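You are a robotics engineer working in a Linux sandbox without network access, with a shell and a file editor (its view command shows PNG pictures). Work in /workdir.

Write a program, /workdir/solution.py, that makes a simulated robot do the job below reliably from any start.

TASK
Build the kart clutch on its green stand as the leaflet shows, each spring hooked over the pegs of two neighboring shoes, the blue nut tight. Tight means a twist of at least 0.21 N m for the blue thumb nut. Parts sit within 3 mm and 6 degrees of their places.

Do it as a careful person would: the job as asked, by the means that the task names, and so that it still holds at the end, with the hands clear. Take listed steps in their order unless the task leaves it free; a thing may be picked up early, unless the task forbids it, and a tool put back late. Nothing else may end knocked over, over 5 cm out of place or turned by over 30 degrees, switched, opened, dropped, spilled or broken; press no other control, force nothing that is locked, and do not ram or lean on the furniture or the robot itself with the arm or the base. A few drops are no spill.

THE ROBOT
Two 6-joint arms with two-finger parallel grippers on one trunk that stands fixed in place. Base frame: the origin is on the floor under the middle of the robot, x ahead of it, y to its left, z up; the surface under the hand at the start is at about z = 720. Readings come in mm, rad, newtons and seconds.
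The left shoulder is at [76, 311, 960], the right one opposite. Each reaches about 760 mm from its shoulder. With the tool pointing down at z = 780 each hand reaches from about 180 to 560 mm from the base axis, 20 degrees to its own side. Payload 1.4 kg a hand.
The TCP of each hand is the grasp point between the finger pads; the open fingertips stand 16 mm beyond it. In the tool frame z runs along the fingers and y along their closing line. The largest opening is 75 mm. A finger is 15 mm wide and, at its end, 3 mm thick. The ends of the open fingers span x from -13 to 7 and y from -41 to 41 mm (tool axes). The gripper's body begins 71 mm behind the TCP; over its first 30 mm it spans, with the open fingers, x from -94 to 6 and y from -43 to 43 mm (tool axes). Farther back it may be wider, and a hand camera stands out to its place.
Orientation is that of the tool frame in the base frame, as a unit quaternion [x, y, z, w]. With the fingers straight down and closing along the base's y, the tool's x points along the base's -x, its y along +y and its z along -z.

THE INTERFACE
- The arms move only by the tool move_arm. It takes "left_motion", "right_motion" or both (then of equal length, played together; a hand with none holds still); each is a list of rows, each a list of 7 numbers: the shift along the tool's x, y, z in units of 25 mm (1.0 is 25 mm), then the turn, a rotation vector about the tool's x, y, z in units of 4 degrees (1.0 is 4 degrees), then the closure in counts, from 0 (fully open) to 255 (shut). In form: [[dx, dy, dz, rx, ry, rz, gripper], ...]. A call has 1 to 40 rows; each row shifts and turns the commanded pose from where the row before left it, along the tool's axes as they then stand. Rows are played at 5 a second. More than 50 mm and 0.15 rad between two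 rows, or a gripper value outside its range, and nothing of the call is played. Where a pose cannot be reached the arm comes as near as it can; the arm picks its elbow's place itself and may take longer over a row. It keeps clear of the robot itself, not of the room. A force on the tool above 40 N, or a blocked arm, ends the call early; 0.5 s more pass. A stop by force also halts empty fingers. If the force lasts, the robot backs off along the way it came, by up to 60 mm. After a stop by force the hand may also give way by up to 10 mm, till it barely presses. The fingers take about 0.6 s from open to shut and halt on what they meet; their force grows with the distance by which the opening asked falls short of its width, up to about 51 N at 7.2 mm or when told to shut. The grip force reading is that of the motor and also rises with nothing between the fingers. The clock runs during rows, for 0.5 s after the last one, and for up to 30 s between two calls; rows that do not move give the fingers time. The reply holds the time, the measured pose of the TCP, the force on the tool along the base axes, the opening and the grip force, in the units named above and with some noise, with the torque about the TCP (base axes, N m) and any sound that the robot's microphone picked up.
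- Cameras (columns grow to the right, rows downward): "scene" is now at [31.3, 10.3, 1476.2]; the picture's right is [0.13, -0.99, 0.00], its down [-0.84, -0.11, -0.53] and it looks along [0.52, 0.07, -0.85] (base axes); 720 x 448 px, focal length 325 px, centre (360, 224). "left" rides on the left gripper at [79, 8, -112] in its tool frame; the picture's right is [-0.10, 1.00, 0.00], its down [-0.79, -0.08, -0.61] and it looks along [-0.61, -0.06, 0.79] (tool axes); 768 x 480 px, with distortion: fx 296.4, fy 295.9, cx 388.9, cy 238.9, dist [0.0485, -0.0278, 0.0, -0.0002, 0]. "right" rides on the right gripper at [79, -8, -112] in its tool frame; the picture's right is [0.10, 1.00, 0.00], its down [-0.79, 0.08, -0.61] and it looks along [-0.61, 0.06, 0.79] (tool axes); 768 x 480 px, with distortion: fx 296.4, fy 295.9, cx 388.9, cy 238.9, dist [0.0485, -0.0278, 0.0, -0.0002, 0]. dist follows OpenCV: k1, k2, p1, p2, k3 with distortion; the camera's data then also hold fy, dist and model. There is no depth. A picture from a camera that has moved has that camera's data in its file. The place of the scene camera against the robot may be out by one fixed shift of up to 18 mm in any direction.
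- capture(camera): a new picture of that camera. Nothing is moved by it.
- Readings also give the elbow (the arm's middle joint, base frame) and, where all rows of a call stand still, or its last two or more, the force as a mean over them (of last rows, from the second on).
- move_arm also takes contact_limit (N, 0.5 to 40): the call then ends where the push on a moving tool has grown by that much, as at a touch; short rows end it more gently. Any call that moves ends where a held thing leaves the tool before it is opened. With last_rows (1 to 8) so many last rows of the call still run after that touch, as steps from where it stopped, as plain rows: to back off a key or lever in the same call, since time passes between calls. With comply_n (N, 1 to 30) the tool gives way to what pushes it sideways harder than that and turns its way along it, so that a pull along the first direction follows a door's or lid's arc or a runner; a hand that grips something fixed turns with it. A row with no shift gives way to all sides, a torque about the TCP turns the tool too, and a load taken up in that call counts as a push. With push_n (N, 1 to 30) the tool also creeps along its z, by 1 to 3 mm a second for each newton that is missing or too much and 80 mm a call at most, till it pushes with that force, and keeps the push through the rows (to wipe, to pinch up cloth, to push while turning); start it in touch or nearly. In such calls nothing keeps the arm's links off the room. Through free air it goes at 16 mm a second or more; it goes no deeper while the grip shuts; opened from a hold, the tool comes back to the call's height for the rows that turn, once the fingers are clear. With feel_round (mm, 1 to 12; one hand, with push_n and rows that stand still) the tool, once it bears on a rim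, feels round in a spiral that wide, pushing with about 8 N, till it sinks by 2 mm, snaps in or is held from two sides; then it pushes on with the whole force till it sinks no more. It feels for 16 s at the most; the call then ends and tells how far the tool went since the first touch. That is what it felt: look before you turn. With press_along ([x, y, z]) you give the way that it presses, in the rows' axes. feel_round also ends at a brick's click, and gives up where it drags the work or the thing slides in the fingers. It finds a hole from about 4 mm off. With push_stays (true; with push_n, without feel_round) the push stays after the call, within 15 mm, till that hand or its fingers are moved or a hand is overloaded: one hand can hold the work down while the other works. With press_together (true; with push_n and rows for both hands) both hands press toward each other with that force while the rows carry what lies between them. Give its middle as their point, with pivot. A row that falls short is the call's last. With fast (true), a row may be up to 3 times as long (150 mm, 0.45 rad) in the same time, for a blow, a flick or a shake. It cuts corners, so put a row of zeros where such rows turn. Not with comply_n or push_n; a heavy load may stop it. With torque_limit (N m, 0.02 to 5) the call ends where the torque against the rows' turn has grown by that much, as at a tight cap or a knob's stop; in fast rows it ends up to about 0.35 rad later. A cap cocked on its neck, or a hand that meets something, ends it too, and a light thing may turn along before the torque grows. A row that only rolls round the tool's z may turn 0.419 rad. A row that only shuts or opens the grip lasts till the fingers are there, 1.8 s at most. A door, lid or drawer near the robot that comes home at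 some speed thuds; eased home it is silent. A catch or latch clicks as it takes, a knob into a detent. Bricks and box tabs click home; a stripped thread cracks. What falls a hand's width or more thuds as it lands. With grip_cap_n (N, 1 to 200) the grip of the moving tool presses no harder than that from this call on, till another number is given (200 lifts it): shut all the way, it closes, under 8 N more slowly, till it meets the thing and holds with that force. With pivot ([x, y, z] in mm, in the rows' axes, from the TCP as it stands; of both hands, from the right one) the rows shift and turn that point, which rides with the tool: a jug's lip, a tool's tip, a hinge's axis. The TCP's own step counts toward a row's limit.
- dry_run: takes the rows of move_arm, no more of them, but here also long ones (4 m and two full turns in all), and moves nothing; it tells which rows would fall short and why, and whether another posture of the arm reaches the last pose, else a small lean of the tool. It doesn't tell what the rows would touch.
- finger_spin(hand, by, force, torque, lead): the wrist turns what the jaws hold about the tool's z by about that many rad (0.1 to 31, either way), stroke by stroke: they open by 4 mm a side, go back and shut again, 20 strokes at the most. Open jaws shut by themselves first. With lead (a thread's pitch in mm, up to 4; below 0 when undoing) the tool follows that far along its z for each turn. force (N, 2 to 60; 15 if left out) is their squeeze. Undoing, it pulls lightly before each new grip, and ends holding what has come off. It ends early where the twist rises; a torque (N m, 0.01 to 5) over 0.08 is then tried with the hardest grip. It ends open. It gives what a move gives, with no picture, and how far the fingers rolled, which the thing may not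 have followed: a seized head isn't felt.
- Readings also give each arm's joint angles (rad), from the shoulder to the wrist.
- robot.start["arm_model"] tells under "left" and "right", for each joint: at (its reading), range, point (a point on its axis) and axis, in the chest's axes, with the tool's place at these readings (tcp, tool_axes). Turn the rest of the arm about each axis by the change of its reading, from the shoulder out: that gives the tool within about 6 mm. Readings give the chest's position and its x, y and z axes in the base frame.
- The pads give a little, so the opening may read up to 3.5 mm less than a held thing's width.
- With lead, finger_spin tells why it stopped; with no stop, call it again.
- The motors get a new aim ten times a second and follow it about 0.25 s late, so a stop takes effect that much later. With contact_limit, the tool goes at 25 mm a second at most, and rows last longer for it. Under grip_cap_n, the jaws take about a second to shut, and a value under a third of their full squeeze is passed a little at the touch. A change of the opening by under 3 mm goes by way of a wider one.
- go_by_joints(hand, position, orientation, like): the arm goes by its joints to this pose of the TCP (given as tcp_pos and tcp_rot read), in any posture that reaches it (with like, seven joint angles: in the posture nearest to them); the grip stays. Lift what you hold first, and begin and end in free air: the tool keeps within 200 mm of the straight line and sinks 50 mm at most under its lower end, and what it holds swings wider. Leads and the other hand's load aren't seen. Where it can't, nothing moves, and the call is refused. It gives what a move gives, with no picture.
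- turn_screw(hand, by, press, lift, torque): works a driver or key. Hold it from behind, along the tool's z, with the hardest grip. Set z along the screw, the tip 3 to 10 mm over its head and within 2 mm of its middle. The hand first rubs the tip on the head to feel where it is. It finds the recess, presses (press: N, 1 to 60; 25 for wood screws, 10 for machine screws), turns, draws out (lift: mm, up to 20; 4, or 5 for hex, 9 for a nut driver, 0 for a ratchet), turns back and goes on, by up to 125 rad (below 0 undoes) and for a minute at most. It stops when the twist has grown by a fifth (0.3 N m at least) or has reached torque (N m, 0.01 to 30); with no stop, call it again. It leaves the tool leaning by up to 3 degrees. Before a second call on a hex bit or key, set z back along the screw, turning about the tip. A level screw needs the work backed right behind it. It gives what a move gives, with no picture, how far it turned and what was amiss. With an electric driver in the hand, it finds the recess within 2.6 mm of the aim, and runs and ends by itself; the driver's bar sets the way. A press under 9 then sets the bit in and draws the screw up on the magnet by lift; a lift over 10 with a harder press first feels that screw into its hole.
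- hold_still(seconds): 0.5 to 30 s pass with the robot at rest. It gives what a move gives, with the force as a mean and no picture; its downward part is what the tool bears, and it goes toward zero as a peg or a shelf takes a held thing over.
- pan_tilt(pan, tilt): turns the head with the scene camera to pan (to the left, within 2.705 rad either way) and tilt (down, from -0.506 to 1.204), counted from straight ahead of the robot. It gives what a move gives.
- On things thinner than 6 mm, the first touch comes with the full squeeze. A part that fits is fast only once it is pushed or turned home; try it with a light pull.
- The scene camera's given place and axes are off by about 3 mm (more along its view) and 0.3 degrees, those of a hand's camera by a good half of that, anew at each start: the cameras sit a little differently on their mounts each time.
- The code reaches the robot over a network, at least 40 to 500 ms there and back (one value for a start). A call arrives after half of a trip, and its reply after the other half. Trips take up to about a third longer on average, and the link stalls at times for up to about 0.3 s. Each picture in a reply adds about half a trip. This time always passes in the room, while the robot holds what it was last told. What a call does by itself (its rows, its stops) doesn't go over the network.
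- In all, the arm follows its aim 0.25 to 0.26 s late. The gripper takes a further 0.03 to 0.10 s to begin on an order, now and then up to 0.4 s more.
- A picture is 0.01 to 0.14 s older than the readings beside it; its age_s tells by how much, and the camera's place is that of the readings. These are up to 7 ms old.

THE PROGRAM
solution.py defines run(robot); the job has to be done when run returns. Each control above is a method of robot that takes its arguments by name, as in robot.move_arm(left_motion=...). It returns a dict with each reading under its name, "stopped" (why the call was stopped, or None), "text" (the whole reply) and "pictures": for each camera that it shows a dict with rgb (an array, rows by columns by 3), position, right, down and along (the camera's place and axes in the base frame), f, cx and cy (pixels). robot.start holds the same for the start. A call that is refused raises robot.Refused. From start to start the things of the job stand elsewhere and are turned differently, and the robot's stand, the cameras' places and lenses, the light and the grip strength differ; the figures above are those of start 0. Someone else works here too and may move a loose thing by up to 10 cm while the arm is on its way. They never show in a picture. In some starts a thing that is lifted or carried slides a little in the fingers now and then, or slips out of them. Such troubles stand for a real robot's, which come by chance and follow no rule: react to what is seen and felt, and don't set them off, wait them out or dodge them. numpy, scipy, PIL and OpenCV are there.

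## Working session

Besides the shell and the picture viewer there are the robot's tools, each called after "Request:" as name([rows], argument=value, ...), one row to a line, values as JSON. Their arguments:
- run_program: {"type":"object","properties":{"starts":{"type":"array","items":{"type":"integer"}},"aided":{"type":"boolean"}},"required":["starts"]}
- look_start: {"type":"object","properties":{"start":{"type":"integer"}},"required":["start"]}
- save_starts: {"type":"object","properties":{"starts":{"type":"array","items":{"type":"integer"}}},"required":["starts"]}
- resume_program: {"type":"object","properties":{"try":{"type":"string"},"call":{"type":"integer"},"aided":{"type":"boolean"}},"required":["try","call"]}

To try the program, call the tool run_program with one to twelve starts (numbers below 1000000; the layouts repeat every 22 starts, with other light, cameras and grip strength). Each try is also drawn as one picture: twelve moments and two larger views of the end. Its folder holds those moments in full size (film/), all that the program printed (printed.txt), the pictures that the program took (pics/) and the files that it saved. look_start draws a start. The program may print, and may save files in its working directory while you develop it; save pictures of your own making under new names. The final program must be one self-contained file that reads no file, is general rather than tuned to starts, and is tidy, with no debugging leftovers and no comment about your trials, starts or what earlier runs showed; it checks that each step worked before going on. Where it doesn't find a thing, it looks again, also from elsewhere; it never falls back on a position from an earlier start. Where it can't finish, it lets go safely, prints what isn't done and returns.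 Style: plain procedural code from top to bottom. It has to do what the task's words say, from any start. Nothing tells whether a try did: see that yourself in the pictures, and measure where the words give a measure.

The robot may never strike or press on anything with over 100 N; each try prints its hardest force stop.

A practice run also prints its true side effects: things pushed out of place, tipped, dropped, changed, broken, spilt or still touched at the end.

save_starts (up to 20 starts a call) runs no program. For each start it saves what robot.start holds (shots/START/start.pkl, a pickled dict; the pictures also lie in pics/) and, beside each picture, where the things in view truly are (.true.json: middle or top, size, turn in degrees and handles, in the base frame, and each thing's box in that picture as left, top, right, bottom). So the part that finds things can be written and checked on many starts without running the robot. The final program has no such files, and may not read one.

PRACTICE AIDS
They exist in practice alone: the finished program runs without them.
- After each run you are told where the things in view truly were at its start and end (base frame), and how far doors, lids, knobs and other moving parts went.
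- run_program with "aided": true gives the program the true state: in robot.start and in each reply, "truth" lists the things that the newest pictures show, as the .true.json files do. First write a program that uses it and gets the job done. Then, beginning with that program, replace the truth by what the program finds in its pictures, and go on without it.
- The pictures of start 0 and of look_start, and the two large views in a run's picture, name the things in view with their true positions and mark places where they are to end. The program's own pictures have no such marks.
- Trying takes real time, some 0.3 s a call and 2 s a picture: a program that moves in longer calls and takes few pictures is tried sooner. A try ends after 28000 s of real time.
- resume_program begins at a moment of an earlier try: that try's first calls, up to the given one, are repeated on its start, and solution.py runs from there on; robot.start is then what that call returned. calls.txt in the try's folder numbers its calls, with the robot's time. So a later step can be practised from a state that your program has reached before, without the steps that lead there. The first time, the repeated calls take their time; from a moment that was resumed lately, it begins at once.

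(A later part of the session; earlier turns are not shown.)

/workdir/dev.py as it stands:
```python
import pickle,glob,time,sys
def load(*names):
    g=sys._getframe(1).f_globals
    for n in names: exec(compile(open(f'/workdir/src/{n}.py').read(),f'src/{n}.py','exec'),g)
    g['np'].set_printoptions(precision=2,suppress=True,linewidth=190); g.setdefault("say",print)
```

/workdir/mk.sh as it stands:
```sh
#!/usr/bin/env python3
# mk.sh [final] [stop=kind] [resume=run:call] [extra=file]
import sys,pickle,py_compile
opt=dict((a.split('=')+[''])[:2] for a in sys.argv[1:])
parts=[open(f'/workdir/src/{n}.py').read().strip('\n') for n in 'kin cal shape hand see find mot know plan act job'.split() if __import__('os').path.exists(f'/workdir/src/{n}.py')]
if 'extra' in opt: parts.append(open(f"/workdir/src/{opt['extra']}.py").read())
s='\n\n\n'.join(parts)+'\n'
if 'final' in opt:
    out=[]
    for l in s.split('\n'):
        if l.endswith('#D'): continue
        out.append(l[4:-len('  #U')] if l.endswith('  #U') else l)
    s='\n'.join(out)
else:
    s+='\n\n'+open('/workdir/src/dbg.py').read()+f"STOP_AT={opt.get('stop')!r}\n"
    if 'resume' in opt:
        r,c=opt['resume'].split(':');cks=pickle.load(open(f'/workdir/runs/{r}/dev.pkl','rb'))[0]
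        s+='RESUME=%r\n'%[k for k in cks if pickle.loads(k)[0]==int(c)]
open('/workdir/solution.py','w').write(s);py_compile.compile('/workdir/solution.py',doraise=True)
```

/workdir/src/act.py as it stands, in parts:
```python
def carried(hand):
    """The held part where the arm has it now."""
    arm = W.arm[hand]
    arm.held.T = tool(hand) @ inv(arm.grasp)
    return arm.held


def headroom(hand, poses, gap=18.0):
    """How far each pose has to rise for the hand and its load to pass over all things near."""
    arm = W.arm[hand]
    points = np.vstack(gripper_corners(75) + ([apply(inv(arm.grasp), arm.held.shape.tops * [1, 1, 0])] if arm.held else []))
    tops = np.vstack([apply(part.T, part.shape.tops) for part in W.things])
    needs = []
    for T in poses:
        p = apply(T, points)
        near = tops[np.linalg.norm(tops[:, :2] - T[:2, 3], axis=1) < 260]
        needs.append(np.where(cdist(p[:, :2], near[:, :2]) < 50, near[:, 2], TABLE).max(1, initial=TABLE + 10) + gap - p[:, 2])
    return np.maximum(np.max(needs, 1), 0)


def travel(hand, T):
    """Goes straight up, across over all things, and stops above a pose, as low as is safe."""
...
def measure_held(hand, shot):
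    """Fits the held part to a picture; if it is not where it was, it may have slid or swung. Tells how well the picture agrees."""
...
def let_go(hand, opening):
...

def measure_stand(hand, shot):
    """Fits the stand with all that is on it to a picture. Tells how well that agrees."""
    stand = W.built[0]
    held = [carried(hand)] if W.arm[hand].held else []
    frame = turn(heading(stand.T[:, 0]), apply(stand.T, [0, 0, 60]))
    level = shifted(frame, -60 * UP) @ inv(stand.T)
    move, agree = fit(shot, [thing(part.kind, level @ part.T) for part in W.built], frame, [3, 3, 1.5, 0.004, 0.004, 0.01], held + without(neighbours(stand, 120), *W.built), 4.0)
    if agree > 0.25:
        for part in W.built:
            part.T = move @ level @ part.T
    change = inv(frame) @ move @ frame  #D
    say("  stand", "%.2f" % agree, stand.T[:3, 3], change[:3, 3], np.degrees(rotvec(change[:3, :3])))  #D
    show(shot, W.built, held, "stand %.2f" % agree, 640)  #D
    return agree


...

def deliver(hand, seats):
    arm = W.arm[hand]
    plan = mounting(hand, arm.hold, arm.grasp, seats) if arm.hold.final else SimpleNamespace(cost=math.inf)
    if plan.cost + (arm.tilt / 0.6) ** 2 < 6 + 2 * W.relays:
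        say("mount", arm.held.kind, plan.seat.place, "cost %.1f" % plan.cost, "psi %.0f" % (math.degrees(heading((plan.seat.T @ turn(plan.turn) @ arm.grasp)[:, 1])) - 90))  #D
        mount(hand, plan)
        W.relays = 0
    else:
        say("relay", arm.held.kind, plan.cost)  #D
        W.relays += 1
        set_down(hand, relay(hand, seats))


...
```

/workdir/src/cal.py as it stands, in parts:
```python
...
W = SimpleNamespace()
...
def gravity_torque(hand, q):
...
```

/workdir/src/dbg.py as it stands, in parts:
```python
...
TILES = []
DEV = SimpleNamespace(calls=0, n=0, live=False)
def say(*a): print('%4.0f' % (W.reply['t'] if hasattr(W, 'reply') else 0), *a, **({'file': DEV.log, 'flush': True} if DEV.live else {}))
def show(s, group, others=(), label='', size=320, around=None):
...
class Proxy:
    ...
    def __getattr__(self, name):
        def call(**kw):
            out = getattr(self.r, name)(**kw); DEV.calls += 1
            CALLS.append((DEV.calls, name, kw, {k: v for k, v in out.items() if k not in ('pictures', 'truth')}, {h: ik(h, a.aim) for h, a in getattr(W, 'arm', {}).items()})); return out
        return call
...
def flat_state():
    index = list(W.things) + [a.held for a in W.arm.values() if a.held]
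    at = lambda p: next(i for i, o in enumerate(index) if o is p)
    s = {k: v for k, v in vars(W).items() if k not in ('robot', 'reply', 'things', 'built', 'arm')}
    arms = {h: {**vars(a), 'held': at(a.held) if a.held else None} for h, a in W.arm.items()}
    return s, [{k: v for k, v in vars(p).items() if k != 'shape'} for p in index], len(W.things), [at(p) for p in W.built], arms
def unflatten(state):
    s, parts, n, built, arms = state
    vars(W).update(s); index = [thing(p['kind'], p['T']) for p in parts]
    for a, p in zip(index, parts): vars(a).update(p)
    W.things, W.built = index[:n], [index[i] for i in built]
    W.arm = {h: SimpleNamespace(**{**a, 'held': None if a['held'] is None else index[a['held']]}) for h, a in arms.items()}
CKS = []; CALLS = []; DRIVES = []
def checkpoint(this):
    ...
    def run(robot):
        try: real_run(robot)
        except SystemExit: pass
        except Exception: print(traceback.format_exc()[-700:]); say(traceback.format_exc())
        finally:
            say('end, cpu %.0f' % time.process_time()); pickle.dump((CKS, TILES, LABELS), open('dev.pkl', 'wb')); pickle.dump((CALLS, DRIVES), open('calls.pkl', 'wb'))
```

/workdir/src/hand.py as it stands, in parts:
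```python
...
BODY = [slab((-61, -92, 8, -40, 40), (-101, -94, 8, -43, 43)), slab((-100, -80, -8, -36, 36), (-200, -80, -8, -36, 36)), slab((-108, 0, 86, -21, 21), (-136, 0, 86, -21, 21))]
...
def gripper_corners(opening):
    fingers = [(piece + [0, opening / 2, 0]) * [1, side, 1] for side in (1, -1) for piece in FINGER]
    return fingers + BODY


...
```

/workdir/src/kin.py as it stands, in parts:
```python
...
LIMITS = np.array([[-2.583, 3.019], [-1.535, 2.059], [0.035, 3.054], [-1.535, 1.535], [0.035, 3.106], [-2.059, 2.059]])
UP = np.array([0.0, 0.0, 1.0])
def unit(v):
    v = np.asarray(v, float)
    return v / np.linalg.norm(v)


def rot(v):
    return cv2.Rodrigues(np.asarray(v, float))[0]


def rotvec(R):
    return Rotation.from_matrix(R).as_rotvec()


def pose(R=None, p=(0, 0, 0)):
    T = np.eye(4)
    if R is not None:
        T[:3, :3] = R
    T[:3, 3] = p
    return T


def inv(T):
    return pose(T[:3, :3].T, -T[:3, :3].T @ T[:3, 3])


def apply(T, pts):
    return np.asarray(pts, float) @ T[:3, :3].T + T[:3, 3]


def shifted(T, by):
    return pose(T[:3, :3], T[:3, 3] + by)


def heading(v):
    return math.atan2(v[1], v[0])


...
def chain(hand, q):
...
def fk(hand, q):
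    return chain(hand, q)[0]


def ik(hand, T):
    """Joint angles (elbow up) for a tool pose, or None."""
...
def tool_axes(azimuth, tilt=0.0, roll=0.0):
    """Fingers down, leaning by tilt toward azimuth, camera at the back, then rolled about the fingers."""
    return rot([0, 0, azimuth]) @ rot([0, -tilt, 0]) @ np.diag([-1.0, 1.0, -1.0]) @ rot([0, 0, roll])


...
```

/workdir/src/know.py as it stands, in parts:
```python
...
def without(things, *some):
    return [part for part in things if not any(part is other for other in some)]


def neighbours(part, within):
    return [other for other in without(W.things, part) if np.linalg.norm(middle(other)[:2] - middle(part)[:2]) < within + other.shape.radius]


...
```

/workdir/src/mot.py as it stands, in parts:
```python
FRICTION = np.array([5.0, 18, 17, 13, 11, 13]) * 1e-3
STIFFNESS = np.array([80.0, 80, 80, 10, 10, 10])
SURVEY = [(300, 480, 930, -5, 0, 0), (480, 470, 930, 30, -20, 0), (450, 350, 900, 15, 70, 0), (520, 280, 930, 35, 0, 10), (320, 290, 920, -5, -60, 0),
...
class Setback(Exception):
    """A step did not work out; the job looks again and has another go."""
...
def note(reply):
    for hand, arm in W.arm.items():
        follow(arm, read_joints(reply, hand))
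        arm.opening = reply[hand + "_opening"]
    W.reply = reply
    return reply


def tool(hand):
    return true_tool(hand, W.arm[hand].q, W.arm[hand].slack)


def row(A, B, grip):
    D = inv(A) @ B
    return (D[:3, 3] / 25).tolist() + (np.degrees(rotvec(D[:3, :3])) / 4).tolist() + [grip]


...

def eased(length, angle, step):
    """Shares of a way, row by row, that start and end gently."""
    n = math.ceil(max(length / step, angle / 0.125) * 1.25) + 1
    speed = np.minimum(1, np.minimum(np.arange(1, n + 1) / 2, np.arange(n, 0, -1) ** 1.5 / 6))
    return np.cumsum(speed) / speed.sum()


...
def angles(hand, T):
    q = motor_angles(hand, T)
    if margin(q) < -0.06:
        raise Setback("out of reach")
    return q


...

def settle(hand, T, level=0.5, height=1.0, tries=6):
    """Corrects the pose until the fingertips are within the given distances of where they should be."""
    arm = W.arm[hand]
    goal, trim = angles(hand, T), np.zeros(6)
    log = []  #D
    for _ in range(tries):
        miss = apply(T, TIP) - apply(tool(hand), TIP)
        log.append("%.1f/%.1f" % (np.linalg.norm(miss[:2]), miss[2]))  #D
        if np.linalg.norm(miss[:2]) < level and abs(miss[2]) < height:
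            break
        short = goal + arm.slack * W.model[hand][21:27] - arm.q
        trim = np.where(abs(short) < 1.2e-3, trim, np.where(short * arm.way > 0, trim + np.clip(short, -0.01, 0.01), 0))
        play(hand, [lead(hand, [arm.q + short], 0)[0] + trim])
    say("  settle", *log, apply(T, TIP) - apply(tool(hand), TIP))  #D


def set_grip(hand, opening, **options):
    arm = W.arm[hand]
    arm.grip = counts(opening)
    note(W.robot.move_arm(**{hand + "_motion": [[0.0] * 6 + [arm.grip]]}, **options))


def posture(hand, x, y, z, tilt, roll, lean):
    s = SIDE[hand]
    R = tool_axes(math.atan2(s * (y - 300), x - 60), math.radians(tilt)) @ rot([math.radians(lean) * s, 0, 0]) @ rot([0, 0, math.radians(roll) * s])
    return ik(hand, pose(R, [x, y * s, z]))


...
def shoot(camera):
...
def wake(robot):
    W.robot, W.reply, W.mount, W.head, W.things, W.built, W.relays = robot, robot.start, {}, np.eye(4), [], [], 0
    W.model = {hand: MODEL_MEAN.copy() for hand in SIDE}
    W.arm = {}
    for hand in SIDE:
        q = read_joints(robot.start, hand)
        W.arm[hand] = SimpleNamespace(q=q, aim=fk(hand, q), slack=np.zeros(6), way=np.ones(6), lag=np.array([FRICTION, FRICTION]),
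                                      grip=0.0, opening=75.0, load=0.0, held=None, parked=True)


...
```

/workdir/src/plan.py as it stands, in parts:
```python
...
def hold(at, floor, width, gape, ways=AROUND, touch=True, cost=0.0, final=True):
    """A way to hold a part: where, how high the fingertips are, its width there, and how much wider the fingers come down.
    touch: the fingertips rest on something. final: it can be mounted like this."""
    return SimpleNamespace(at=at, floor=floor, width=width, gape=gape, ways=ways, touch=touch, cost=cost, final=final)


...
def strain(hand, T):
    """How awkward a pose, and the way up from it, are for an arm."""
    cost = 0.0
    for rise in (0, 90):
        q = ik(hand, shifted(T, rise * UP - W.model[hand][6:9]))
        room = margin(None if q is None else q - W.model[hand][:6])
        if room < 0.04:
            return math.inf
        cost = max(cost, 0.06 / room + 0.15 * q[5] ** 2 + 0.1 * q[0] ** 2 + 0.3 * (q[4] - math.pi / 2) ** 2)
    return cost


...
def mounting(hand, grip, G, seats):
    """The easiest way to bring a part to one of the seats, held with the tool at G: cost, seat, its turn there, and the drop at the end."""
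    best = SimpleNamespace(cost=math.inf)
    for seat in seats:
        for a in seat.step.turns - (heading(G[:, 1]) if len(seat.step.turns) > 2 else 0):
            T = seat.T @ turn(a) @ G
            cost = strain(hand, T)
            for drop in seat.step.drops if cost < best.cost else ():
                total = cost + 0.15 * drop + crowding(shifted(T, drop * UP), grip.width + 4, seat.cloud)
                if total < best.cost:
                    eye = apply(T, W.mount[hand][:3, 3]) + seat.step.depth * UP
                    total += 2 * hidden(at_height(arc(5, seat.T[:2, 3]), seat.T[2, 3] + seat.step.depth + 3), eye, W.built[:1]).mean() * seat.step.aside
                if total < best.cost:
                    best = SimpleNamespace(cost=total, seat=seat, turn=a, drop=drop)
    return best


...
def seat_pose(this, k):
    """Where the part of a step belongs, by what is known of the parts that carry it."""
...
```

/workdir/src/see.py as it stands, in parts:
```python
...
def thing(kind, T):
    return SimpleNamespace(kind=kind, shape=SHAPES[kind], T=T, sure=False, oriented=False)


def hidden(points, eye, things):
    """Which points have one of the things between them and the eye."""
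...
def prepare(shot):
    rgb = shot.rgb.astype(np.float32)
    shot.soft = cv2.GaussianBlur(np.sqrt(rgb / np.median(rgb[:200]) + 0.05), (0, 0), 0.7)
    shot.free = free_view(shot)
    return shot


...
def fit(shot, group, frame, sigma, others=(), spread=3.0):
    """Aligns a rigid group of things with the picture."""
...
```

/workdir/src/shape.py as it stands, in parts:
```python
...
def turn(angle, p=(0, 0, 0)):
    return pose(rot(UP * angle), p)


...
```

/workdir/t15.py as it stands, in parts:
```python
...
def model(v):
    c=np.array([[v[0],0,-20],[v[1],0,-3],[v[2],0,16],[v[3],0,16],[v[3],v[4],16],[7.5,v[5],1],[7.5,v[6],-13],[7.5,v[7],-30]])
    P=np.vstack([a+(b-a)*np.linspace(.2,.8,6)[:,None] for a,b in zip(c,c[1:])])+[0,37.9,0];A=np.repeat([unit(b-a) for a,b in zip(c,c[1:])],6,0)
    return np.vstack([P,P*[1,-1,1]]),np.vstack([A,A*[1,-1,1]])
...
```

View /workdir/v/a.png

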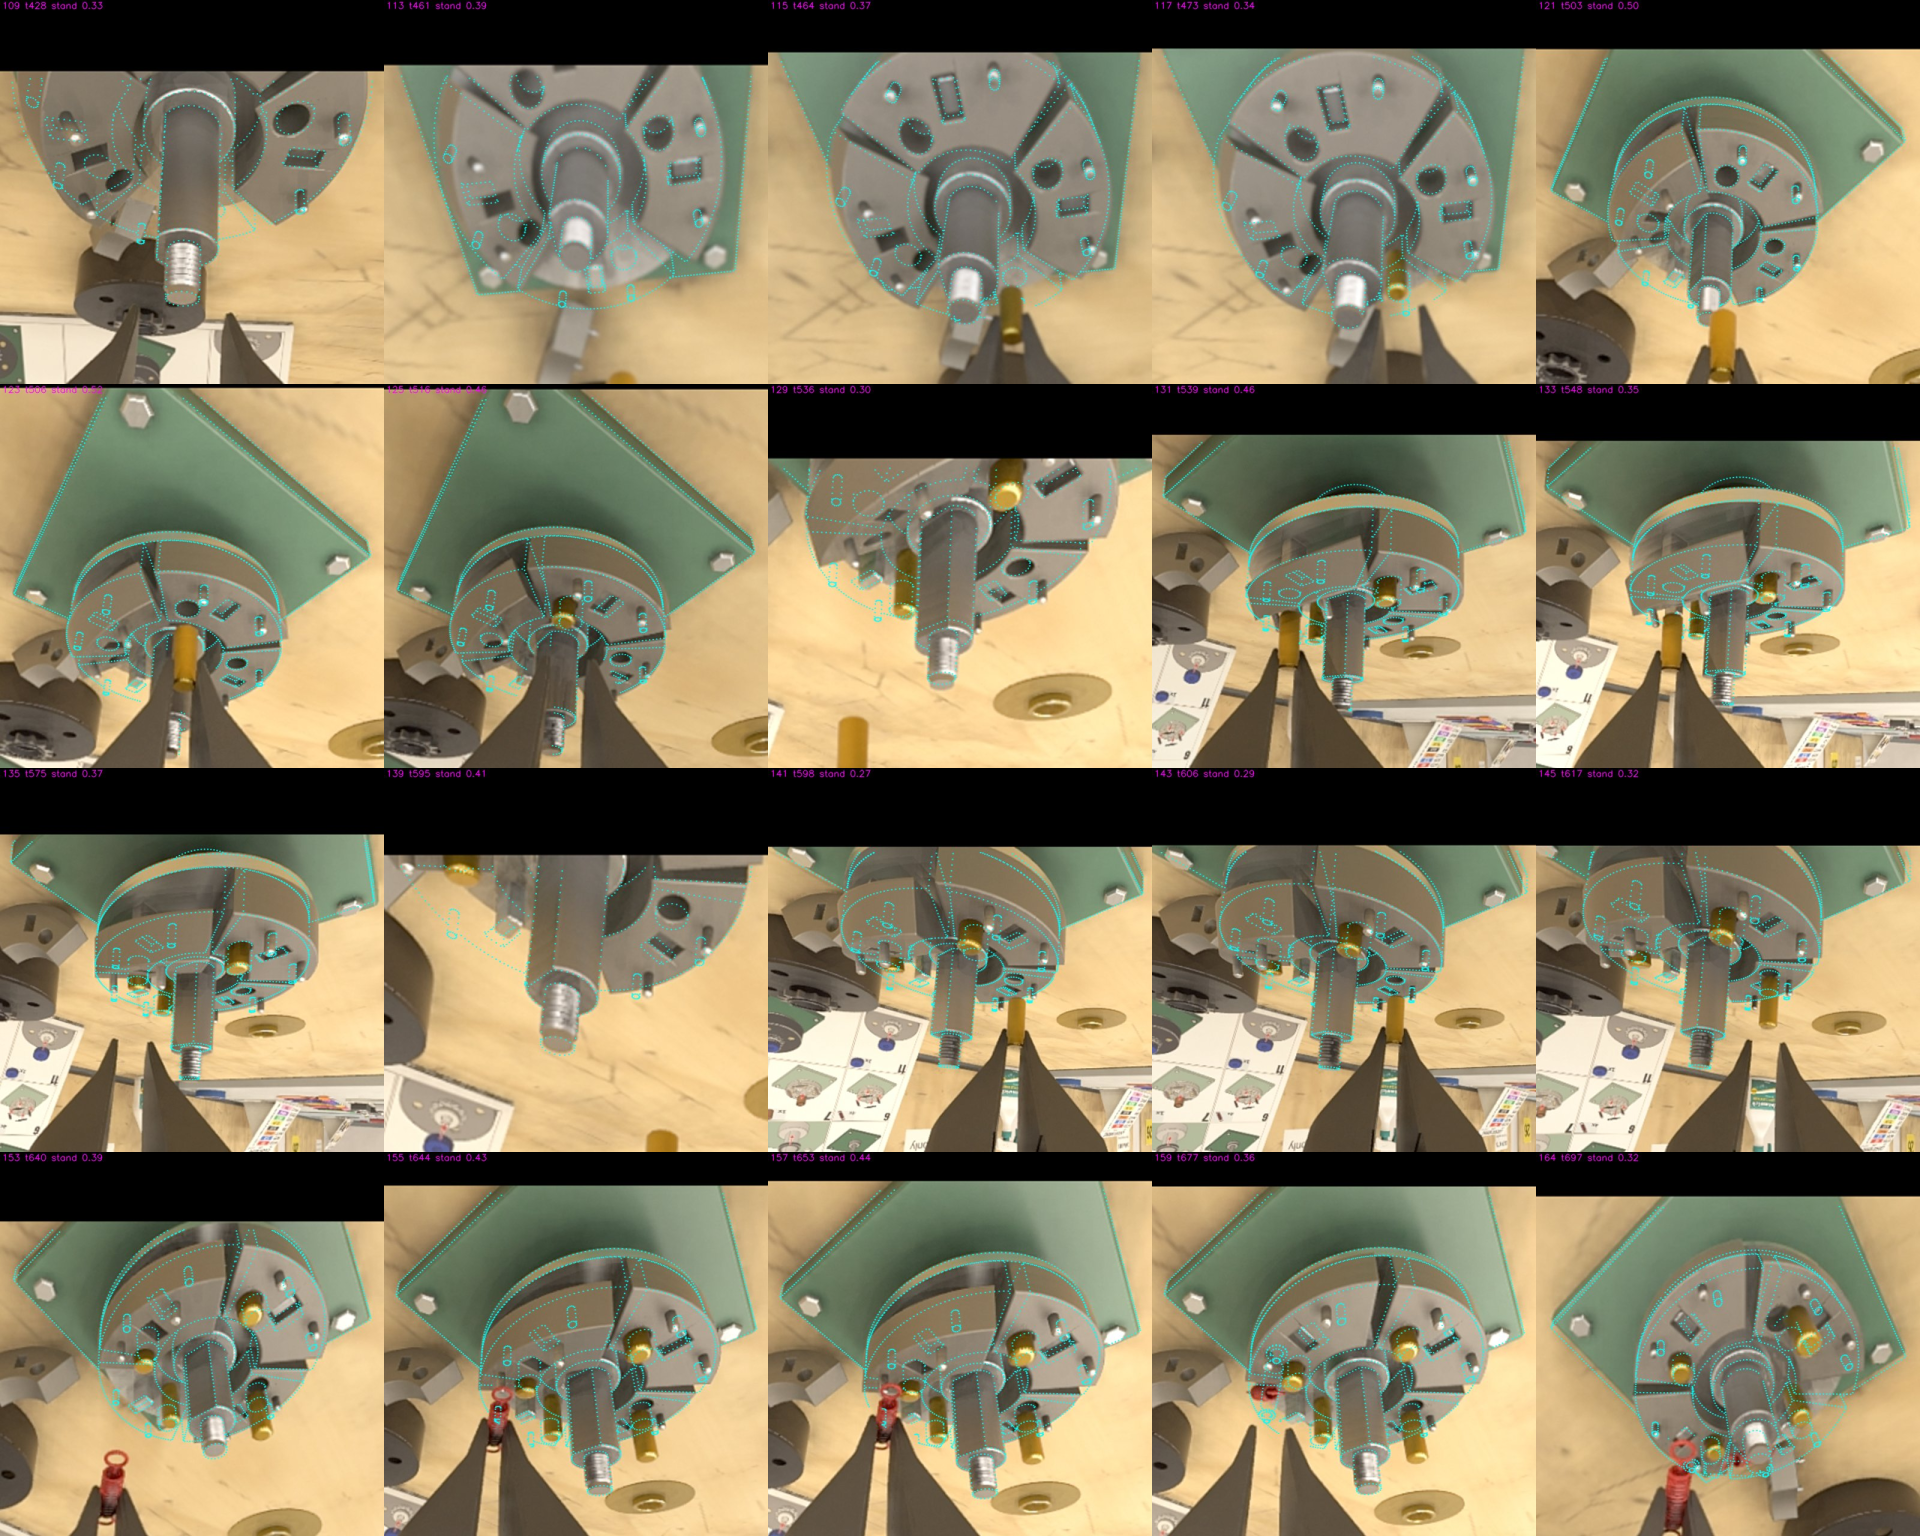

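```bash
cd /workdir && python3 - <<'E'
import pickle,glob
for f in glob.glob('runs/0*/calls.pkl'):
    C=pickle.load(open(f,'rb'));C=C[0] if isinstance(C,tuple) else C
    for c in C:
        t=c[3].get('text','')
        extra=[l for l in t.split('\n') if not l.startswith(('t:','left_','right_','chest','head','taken','left joints','right joints'))]
        if extra or c[3].get('stopped'): print(f,c[0],c[1],c[3].get('stopped'),extra,c[3].get('left_joint angles'),c[3].get('right_joint angles'))
E
```

```text
runs/011_start11/calls.pkl 617 move_arm None ['heard: thud'] [0.548, 0.222, 0.0, 2.162, -0.119, 1.738, 0.155] [-1.014, 0.279, 0.0, 1.555, 1.281, 1.581, -0.005]
runs/010_start2/calls.pkl 155 move_arm None ['the left tool went since the first touch: [-0.4, -0.2, -0.1]'] [0.576, 0.735, 0.0, 1.358, 0.955, 1.567, -1.306] [-1.026, 0.318, 0.0, 1.543, 1.295, 1.559, 0.009]
runs/010_start2/calls.pkl 161 move_arm None ['the left tool went since the first touch: [-0.3, -0.1, 0.0]'] [0.571, 0.742, 0.0, 1.346, 0.965, 1.567, -1.304] [-1.026, 0.318, 0.0, 1.543, 1.295, 1.559, 0.009]
runs/010_start2/calls.pkl 167 move_arm None ['the left tool went since the first touch: [-0.4, -0.1, 0.0]'] [0.579, 0.752, 0.0, 1.33, 0.976, 1.573, -1.304] [-1.026, 0.318, 0.0, 1.543, 1.295, 1.559, 0.009]
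runs/011_start2/calls.pkl 129 move_arm None ["left hand out of reach, approached as far as the arm can: row 1 (row 1: the arm would meet the robot's body; short by 4.0 mm and 0.017 rad)"] [1.08, 1.026, 0.0, 1.098, 0.81, 1.717, 0.859] [-1.025, 0.311, 0.0, 1.548, 1.29, 1.567, 0.01]
```

View /workdir/runs/011_start2/film/11_245s.png

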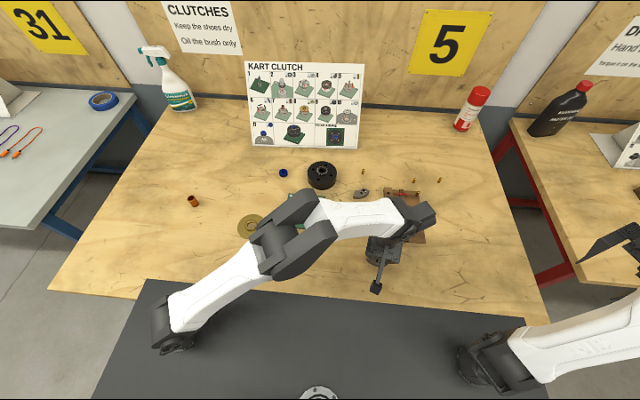

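```bash
cd /workdir && cat > src/e3.py <<'E'
def experiment(robot):
    wake(robot); hand='left'; arm=W.arm[hand]
    def ok(T):
        r=robot.dry_run(left_motion=[row(arm.aim,T,0)])
        return r['text']
    print(ok(pose(tool_axes(0,0.2),[400,0,800])))
    for az,tilt,y,z in ((0,0.2,-140,740),(0,0.2,-140,775),(0,0.2,-140,800),(0,0,0,740),(0,0,0,790),(0,0,0,830),(math.pi/2,0,0,740),(math.pi/2,0,0,790),(math.pi/2,0,0,870),(0,0,450,740),(0,0,520,740),(0,0,600,740),(-math.pi/2,0,0,740)):
        lo,hi=120,360
        for _ in range(7):
            x=(lo+hi)/2;t=ok(pose(tool_axes(az,tilt),[x,y,z]))
            if 'short' in t and 'body' in t: lo=x
            else: hi=x
        T=pose(tool_axes(az,tilt),[hi,y,z]);P=apply(T,np.vstack(gripper_corners(75)));P=P[P[:,2]<900]
        print(round(az,2),tilt,y,z,'x>',hi,'nearest corner',P[P[:,0].argmin()],ok(pose(tool_axes(az,tilt),[lo,y,z]))[:130].replace('\n',' '))
E
./mk.sh extra=e3; python3 - <<'E'
import json,numpy as np,cv2
c=json.load(open('/workdir/start0/pics/000_scene.json'));print(c)
E
```

```text
{'position': [31.3, 10.3, 1476.2], 'right': [0.1321, -0.9912, 0.0], 'down': [-0.8436, -0.1124, -0.525], 'along': [0.5204, 0.0693, -0.8511], 'f': 325.3, 'cx': 360.0, 'cy': 224.0, 'age_s': 0.025}
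```

Request:
run_program(starts=[2])

```text
start 2: the program ran to its end; ended at 10 s after 105 calls; force stops 0; side effects: none; picture: runs/013_start2/film.png
truly, at the start (base frame, mm): black spacer middle [353.0, 403.0, 724.0], turned 67.0 degrees; drive plate middle [322.0, 27.0, 729.0], turned 35.0 degrees; clutch shoe middle [550.0, -88.0, 732.0], turned -153.0 degrees; brass weight middle [563.0, -283.0, 736.0], turned -44.0 degrees; red spring middle [408.0, -232.0, 735.0], turned -89.0 degrees; clutch shoe middle [441.0, -101.0, 732.0], turned -15.0 degrees; red spring middle [458.0, -232.0, 735.0], turned -89.0 degrees; clutch shoe middle [435.0, -6.0, 732.0], turned 160.0 degrees; brass weight middle [634.0, -371.0, 732.0], turned -180.0 degrees; red spring middle [508.0, -231.0, 735.0], turned -89.0 degrees; clutch shoe middle [311.0, -139.0, 732.0], turned 170.0 degrees; red spring middle [558.0, -231.0, 735.0], turned -89.0 degrees; bronze bush middle [453.0, 478.0, 740.0], turned -125.0 degrees; gold grease guard middle [389.0, 266.0, 725.0], turned 138.0 degrees; clutch drum middle [609.0, 55.0, 745.0], turned 28.0 degrees; thrust washer middle [483.0, -279.0, 733.0], turned -89.0 degrees
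truly, at the end (base frame, mm): black spacer middle [353.0, 403.0, 724.0], turned 67.0 degrees; drive plate middle [322.0, 27.0, 729.0], turned 35.0 degrees; clutch shoe middle [550.0, -88.0, 732.0], turned -153.0 degrees; brass weight middle [563.0, -283.0, 736.0], turned -44.0 degrees; red spring middle [408.0, -232.0, 735.0], turned -89.0 degrees; clutch shoe middle [441.0, -101.0, 732.0], turned -15.0 degrees; red spring middle [458.0, -232.0, 735.0], turned -89.0 degrees; clutch shoe middle [435.0, -6.0, 732.0], turned 160.0 degrees; brass weight middle [634.0, -371.0, 732.0], turned -180.0 degrees; red spring middle [508.0, -231.0, 735.0], turned -89.0 degrees; clutch shoe middle [311.0, -139.0, 732.0], turned 170.0 degrees; red spring middle [558.0, -231.0, 735.0], turned -89.0 degrees; bronze bush middle [453.0, 478.0, 740.0], turned -125.0 degrees; gold grease guard middle [389.0, 266.0, 725.0], turned 138.0 degrees; clutch drum middle [609.0, 55.0, 745.0], turned 28.0 degrees; thrust washer middle [483.0, -279.0, 733.0], turned -89.0 degrees
40 740 x> 290.625 nearest corner [ 179.32 -161.    856.2 ] left hand would fall short: row 1 (row 1: the arm would meet the robot's body; short by 25.0 mm and 0.017 rad; another posture of 
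0 0.2 -140 775 x> 187.5 nearest corner [  76.2 -161.   891.2] left hand would fall short: row 1 (row 1: the arm would meet the robot's body; short by 4.0 mm and 0.0 rad; no clear posture reach
0 0.2 -140 800 x> 181.875 nearest corner [  76.13 -161.    888.76] left hand would fall short: row 1 (row 1: the arm would meet the robot's body; short by 6.0 mm and 0.0 rad; no clear posture reach
0 0 0 740 x> 264.375 nearest corner [178.38 -21.   848.  ] left hand would fall short: row 1 (row 1: the arm would meet the robot's body; short by 3.0 mm and 0.0 rad; another posture of the
0 0 0 790 x> 172.5 nearest corner [ 86.5 -21.  898. ] left hand would fall short: row 1 (row 1: the arm would meet the robot's body; short by 4.0 mm and 0.0 rad; another posture of the
0 0 0 830 x> 170.625 nearest corner [162.62  37.5  872.  ] left hand would fall short: row 1 (row 1: the arm would meet the robot's body; short by 7.0 mm and 0.0 rad; no clear posture reach
1.57 0 0 740 x> 206.25 nearest corner [142.75  86.   793.  ] left hand would fall short: row 1 (row 1: the arm would meet the robot's body; short by 86.0 mm and 0.454 rad; no clear posture re
1.57 0 0 790 x> 185.625 nearest corner [122.12  86.   843.  ] left hand would fall short: row 1 (row 1: the arm would meet the robot's body; short by 80.0 mm and 0.489 rad; no clear posture re
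1.57 0 0 870 x> 121.875 nearest corner [ 76.38  35.   886.  ] left hand would fall short: row 1 (row 1: joint 6 at its end (1 is at the shoulder); short by 80.0 mm and 0.559 rad; no clear post
0 0 450 740 x> 210.0 nearest corner [124. 429. 848.] left hand would fall short: row 1 (row 1: the arm would meet the robot's body; short by 195.0 mm and 0.0 rad; another posture of t
0 0 520 740 x> 191.25 nearest corner [105.25 499.   848.  ] left hand would fall short: row 1 (row 1: the arm would meet the robot's body; short by 259.0 mm and 0.017 rad; another posture of
0 0 600 740 x> 159.375 nearest corner [ 73.38 579.   848.  ] left hand would fall short: row 1 (row 1: the arm would meet the robot's body; short by 330.0 mm and 0.017 rad; another posture of
-1.57 0 0 740 x> 228.75 nearest corner [165.25 -86.   793.  ] left hand would fall short: row 1 (row 1: the arm would meet the robot's body; short by 10.0 mm and 0.052 rad; no clear posture re
   0 end, cpu 2
```

```bash
cd /workdir
python3 - <<'E'
s=open('src/mot.py').read()
s=s.replace('''FRICTION = np.array([5.0, 18, 17, 13, 11, 13]) * 1e-3
''','''# How far each joint lags behind its command: bare friction, more for each N m that it bears, and the sag for each N m.
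FRICTION = np.array([[6.5, 5, 3, 13.5, 13, 14], [0, 2.4, 3, 9, 13, 0], [0, -0.3, -0.6, 0, -17, 0]]) * 1e-3
''')
old=s[s.index('def row('):s.index('def eased')]
new='''def row(A, B):
    D = inv(A) @ B
    return np.round(np.r_[D[:3, 3] / 25, np.degrees(rotvec(D[:3, :3])) / 4], 3)


def play(hand, aims, **options):
    """Commands a list of joint angles, one a row. Tells whether all of them were played."""
    arm = W.arm[hand]
    rows, last = [], ik(hand, arm.aim)
    for q in aims:
        q = np.clip(q, np.maximum(LIMITS[:, 0] + 0.005, [-9, -9, 0.33, -9, -9, -9]), LIMITS[:, 1] - 0.005)
        whole = row(arm.aim, fk(hand, q))
        n = max(1, math.ceil(np.linalg.norm(whole[:3]) * 25 / 46), math.ceil(np.radians(np.linalg.norm(whole[3:]) * 4) / 0.138))
        for k in range(1, n + 1):
            step = row(arm.aim, fk(hand, last + (q - last) * k / n))
            rows.append(step.tolist() + [arm.grip])
            arm.aim = arm.aim @ pose(rot(np.radians(4 * step[3:])), 25 * step[:3])
        last = q
    for first in range(0, len(rows), 40):
        reply = note(W.robot.move_arm(**{hand + "_motion": rows[first:first + 40]}, **options))
        if reply["stopped"] or "out of reach" in reply["text"]:
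            say("STOP", hand, reply["stopped"], [l for l in reply["text"].split("\\n") if not l.startswith(("left_", "right_", "chest", "head", "t:"))])  #D
            arm.aim, arm.doubt = fk(hand, arm.q), 0.6
            return False
    return True


def lead(hand, path, push):
    """Aims for a path of motor angles: each joint is led by its friction, in the way that it moves, and by its share of load and push."""
    arm = W.arm[hand]
    aims, at = [], arm.q.copy()
    for q in path:
        moves = abs(q - at) > 1.2e-3
        arm.way = np.where(moves, np.sign(q - at), arm.way)
        at = np.where(moves, q, at)
        T, P, A = chain(hand, q + W.model[hand][:6])
        lever = np.cross(A, T[:3, 3] - P)[:, 2] * 1e-3
        torque = gravity_torque(hand, q) - lever * (arm.load - push)
        aims.append(q + arm.way * (arm.friction + FRICTION[1] * abs(torque)) + FRICTION[2] * torque + lever * (arm.load - push) / STIFFNESS)
    return aims


def drive(hand, path, push=0.0, free=True, **options):
    """Follows a path of motor angles. In free air, what is left of the way improves the figures for friction and for the commanded pose."""
    arm = W.arm[hand]
    start = arm.q
    done = play(hand, lead(hand, path, push), **options)
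    DRIVES.append((hand, start, path[-1], ik(hand, arm.aim), arm.q, arm.way, arm.load, push, free and done, len(path), arm.friction.copy()))  #D
    if done and free:
        miss = np.clip(path[-1] - arm.q, -0.02, 0.02) * np.where(abs(arm.q - start) > 0.008, 1, 0.5)
        arm.friction += 0.06 * miss * arm.way * (abs(arm.q - start) > 0.008)
        arm.aim, arm.doubt = fk(hand, ik(hand, arm.aim) - arm.doubt * miss), max(0.25, 0.7 * arm.doubt)
    return done


'''
s=s.replace(old,new)
s=s[:s.index('def settle')]+s[s.index('def set_grip'):]
s=s.replace("lag=np.array([FRICTION, FRICTION]),","friction=FRICTION[0].copy(), doubt=0.4,")
open('src/mot.py','w').write(s)

s=open('src/hand.py').read()
s+='''

def above_base(T):
    """How far the gripper at a pose stays above the plate that the arms stand on."""
    p = apply(T, np.vstack(BODY))
    return p[(p[:, 0] < 190) & (abs(p[:, 1]) < 420), 2].min(initial=2000) - 905
'''
open('src/hand.py','w').write(s)
s=open('src/plan.py').read()
s=s.replace('''        if room < 0.04:
            return math.inf
''','''        if room < 0.04 or not rise and T[0, 3] < 400 and min(above_base(T), above_base(fk(hand, q - W.model[hand][:6]))) < 0:
            return math.inf
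''')
open('src/plan.py','w').write(s)
s=open('src/act.py').read()
s=s.replace('''    return np.maximum(np.max(needs, 1), 0)''','''    return np.maximum(np.max(needs, 1), [max(0, 10 - above_base(T)) for T in poses])''')
open('src/act.py','w').write(s)
E
grep -n "gravity_torque" src/*.py | head; python3 - <<'E'
import sys;sys.path.insert(0,'/workdir')
from dev import load
load('kin','cal','shape','hand','mot')
q=posture('left',450,100,900,10,0,0);T,P,A=chain('left',q)
print(gravity_torque('left',q),np.cross(A,T[:3,3]-P)[:,2]*1e-3)
E
```

```text
src/cal.py:18:def gravity_torque(hand, q):
src/cal.py:30:    g = gravity_torque(hand, q)
src/mot.py:82:        torque = gravity_torque(hand, q) - lever * (arm.load - push)
[ 0.   10.44  5.15  0.21 -0.    0.  ] [-0.   -0.42 -0.25  0.    0.   -0.  ]
```

```bash
cd /workdir && ls runs/011_start11/pics | sed -n '1,12p;$p'; ls runs/011_start11/pics | wc -l; du -sh runs/011_start11 runs; df -h . | tail -1; grep capture runs/011_start11/calls.txt | head -5
```

```text
000_left.json
000_left.png
000_right.json
000_right.png
000_scene.json
000_scene.png
005_left.json
005_left.png
007_left.json
007_left.png
010_left.json
010_left.png
671_left.png
398
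102M	runs/011_start11
683M	runs
/dev/vda        252G  2.6G   79G   4% /
4 9.3 s capture
6 12.0 s capture
8 17.2 s capture
10 21.0 s capture
12 25.1 s capture
```

```bash
cd /workdir && python3 - <<'E'
s=open('src/act.py').read()
old=s[s.index('def measure_stand'):s.index('def deliver')]
new='''def adjust(shot, group, sigma, others, turns=(0,)):
    """Fits mounted parts, as one, within the play of the first of them. Tells how well the picture agrees."""
    frame, best = group[0].T, (np.eye(4), 0.0)
    for a in turns:
        start = frame @ turn(a) @ inv(frame)
        move, agree = fit(shot, [thing(part.kind, start @ part.T) for part in group], start @ frame, sigma, without(others, *group), 2.0)
        best = (move @ start, agree) if agree > best[1] else best
    change = inv(frame) @ best[0] @ frame  #D
    say("    adjust", group[0].kind, "%.2f" % best[1], change[:3, 3], "%.1f" % math.degrees(heading(change[:, 0])))  #D
    if best[1] > 0.3:
        for part in group:
            part.T = best[0] @ part.T
    return best[1]


def mounted(*kinds):
    return [part for part in W.built if part.kind in kinds]


def measure_stand(hand, shot, this, place):
    """Fits the stand with all that is on it to a picture, then the parts that carry a seat. Tells how well the picture agrees."""
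    snap("stand", shot, hand, this.kind, place)  #D
    stand = W.built[0]
    others = ([carried(hand)] if W.arm[hand].held else []) + without(neighbours(stand, 120), *W.built)
    frame = turn(heading(stand.T[:, 0]), apply(stand.T, [0, 0, 60]))
    level = shifted(frame, -60 * UP) @ inv(stand.T)
    move, agree = fit(shot, [thing(part.kind, level @ part.T) for part in W.built], frame, [3, 3, 1.5, 0.004, 0.004, 0.01], others, 4.0)
    if agree > 0.25:
        for part in W.built:
            part.T = move @ level @ part.T
    change = inv(frame) @ move @ frame  #D
    say("  stand", "%.2f" % agree, stand.T[:3, 3], change[:3, 3], np.degrees(rotvec(change[:3, :3])))  #D
    if mounted("plate") and this.kind in ("plate", "shoe", "weight", "spring"):
        adjust(shot, mounted("plate", "shoe", "weight", "spring"), [0.3, 0.3, 0.2, 1e-3, 1e-3, 0.02], others + W.built, np.radians([0, -2, 2, -4, 4, -6, 6][:7 if this.kind == "plate" else 3]))
        for shoe in mounted("shoe"):
            if (shoe.place - place) % 4 < (2 if this.kind == "spring" else 1):
                adjust(shot, [shoe] + [part for part in mounted("weight") if part.place == shoe.place], [0.8, 0.8, 0.15, 1e-3, 1e-3, 0.03], others + W.built)
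    show(shot, W.built, others, "stand %.2f" % agree, 640)  #D
    return agree


def mount(hand, plan):
    """Brings the held part to its seat and lets go of it."""
    arm, this, place = W.arm[hand], plan.seat.step, plan.seat.place

    def goal(rise, aside=(0, 0)):
        return shifted(seat_pose(this, place) @ turn(plan.turn), np.r_[aside, rise]) @ arm.grasp

    def off(rise=0):
        return carried(hand).T[:3, 3] - seat_pose(this, place)[:3, 3] - rise * UP

    def look():
        shot = shoot(hand)
        measure_stand(hand, shot, this, place)
        measure_held(hand, shot)

    travel(hand, goal(this.depth + 5))
    for rise in (this.depth + 16, this.depth + 5):
        move(hand, goal(rise), 8)
        look()
    if "probe" in globals(): probe(hand, plan, goal, off, look)  #D
    for k in range(20):
        aside = 0.35 * math.sqrt(k) * np.array([math.cos(2.4 * k), math.sin(2.4 * k)])
        before = off(this.depth)
        move(hand, goal(this.depth - min(12, this.depth + 4), aside), 3, free=False)
        say("  peck", aside, before, off(this.depth))  #D
        if off(this.depth)[2] < -min(6, this.depth - 0.5):
            break
        if k % 3 == 0:
            look()
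        move(hand, goal(this.depth + 14, aside), 8)
        move(hand, goal(this.depth + 5, aside), 3)
    else:
        raise Setback("the %s does not go on" % this.kind)
    move(hand, goal(plan.drop or -4), 6, free=False)
    say("  slid", off(), plan.drop)  #D
    for k in range(4):
        if off(plan.drop)[2] < 2.5:
            break
        here = off()[2]
        drive(hand, [angles(hand, goal(here - 8, 3 * np.array([math.cos(a), math.sin(a)]))) for a in np.arange(14) * 0.9], free=False)
        say("  wiggled", off())  #D
        move(hand, goal(plan.drop or -4), 6, free=False)
        say("  slid", off(), plan.drop)  #D
    look()  #D
    part = let_go(hand, arm.hold.width + 5)
    part.T, part.place = seat_pose(this, place) @ turn(plan.turn), place
    W.built.append(part)
    move(hand, shifted(tool(hand), 25 * UP), 10)
    measure_stand(hand, shoot(hand), this, place)


'''
s=s.replace(old,new)
s=s.replace('''    arm = W.arm[hand]
    part, T = carried(hand), tool(hand)
''','''    arm = W.arm[hand]
    snap("held", shot, hand)  #D
    part, T = carried(hand), tool(hand)
''')
open('src/act.py','w').write(s)
s=open('src/dbg.py').read()
s=s.replace("CKS = []; CALLS","""SNAPS = []; JPG = {}
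def snap(label, shot, *args):
    if not DEV.live: return
    if not hasattr(shot, 'key'): shot.key = len(JPG); JPG[shot.key] = cv2.imencode('.jpg', np.asarray(shot.rgb, np.uint8)[..., ::-1], [1, 96, cv2.IMWRITE_JPEG_SAMPLING_FACTOR, cv2.IMWRITE_JPEG_SAMPLING_FACTOR_444])[1]
    SNAPS.append((W.reply['t'], label, args, pickle.dumps(({k: v for k, v in vars(shot).items() if k not in ('rgb', 'soft', 'free')}, flat_state()))))
def unsnap(snaps, jpg, i):
    t, label, args, blob = snaps[i]; s, state = pickle.loads(blob); unflatten(state); W.reply = {'t': t}
    return prepare(SimpleNamespace(**s, rgb=cv2.imdecode(jpg[s['key']], 1)[..., ::-1]))
CKS = []; CALLS""")
s=s.replace("open('calls.pkl', 'wb'))","open('calls.pkl', 'wb')); pickle.dump((SNAPS, JPG), open('snaps.pkl', 'wb'))")
s=s.replace("DEV.calls += 1\n","DEV.calls += 1; DEV.truth = out.get('truth', DEV.truth)\n").replace("live=False)","live=False, truth=None)")
open('src/dbg.py','w').write(s)
s=open('src/plan.py').read()
s=s.replace('''                    total += 2 * hidden(''','''                    total += 6 * max(0, math.acos(unit(eye - seat.T[:3, 3])[2]) - 0.6) * seat.step.aside
                    total += 2 * hidden(''')
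open('src/plan.py','w').write(s)
E
cat > src/e4.py <<'E'
PROBED = set(); PECKS = []
def probe(hand, plan, goal, off, look):
    this = plan.seat.step; arm = W.arm[hand]
    if this.kind in PROBED or this.kind == 'spacer': return
    PROBED.add(this.kind); rng = np.random.default_rng(len(PROBED))
    view = unit(apply(tool(hand), W.mount[hand][:3, 3])[:2] - carried(hand).T[:2, 3])
    def up(d):
        move(hand, goal(this.depth + 14, d), 8); move(hand, goal(this.depth + 5, d), 3)
    for k in range(14):
        d = 0.6 * math.sqrt(k) * np.array([math.cos(2.4 * k), math.sin(2.4 * k)])
        up(d)
        if k % 5 == 4: look()
        a = off(this.depth); move(hand, goal(this.depth - min(12, this.depth + 4), d), 3, free=False); b = c = e = off(this.depth)
        if b[2] > -min(6, this.depth - 0.5):
            shot = shoot(hand); snap('contact', shot, hand, this.kind, plan.seat.place)
            if k % 2:
                move(hand, goal(this.depth - 12, d), 3, free=False, push=6); c = off(this.depth)
            else:
                drive(hand, [angles(hand, goal(this.depth - 7, d + min(5, 1 + t / 3) * np.array([math.cos(t * 0.7), math.sin(t * 0.7)]))) for t in range(30)] + [angles(hand, goal(this.depth - 9, d))], free=False); e = off(this.depth)
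        say('PROBE', this.kind, d, a, b, 'push' if k % 2 else 'scrub', c if k % 2 else e); PECKS.append((this.kind, view, d, a, b, c, e, arm.tilt))
        pickle.dump(PECKS, open('pecks.pkl', 'wb'))
    if this.kind in ('plate', 'shoe'):
        for d in ((2.5, 0), (0, -2.5)):
            up(d); move(hand, goal(this.depth - 1, d), 3, free=False); a = off(this.depth); t = W.reply['t']
            r = note(W.robot.move_arm(**{hand + '_motion': [[0.0] * 6 + [arm.grip]] * 3}, push_n=8, feel_round=4, press_along=(tool(hand)[:3, :3].T @ -UP).tolist()))
            say('FEEL', this.kind, d, a, off(this.depth), r['t'] - t, r['stopped'], [l for l in r["text"].split("\n") if not l.startswith(("left_", "right_", "chest", "head", "t:"))])
            arm.aim = fk(hand, arm.q); goal_q = angles(hand, goal(this.depth + 25)); arm.doubt = 1.0
            move(hand, goal(this.depth + 25), 10); say(' up', off(this.depth + 25), (arm.q - goal_q) * 1e3)
            move(hand, goal(this.depth + 12), 5); move(hand, goal(this.depth + 25), 5); say(' up', off(this.depth + 25)); look()
    up((0, 0)); look()
E
./mk.sh extra=e4 stop=bush
```

```text
(no output)
```

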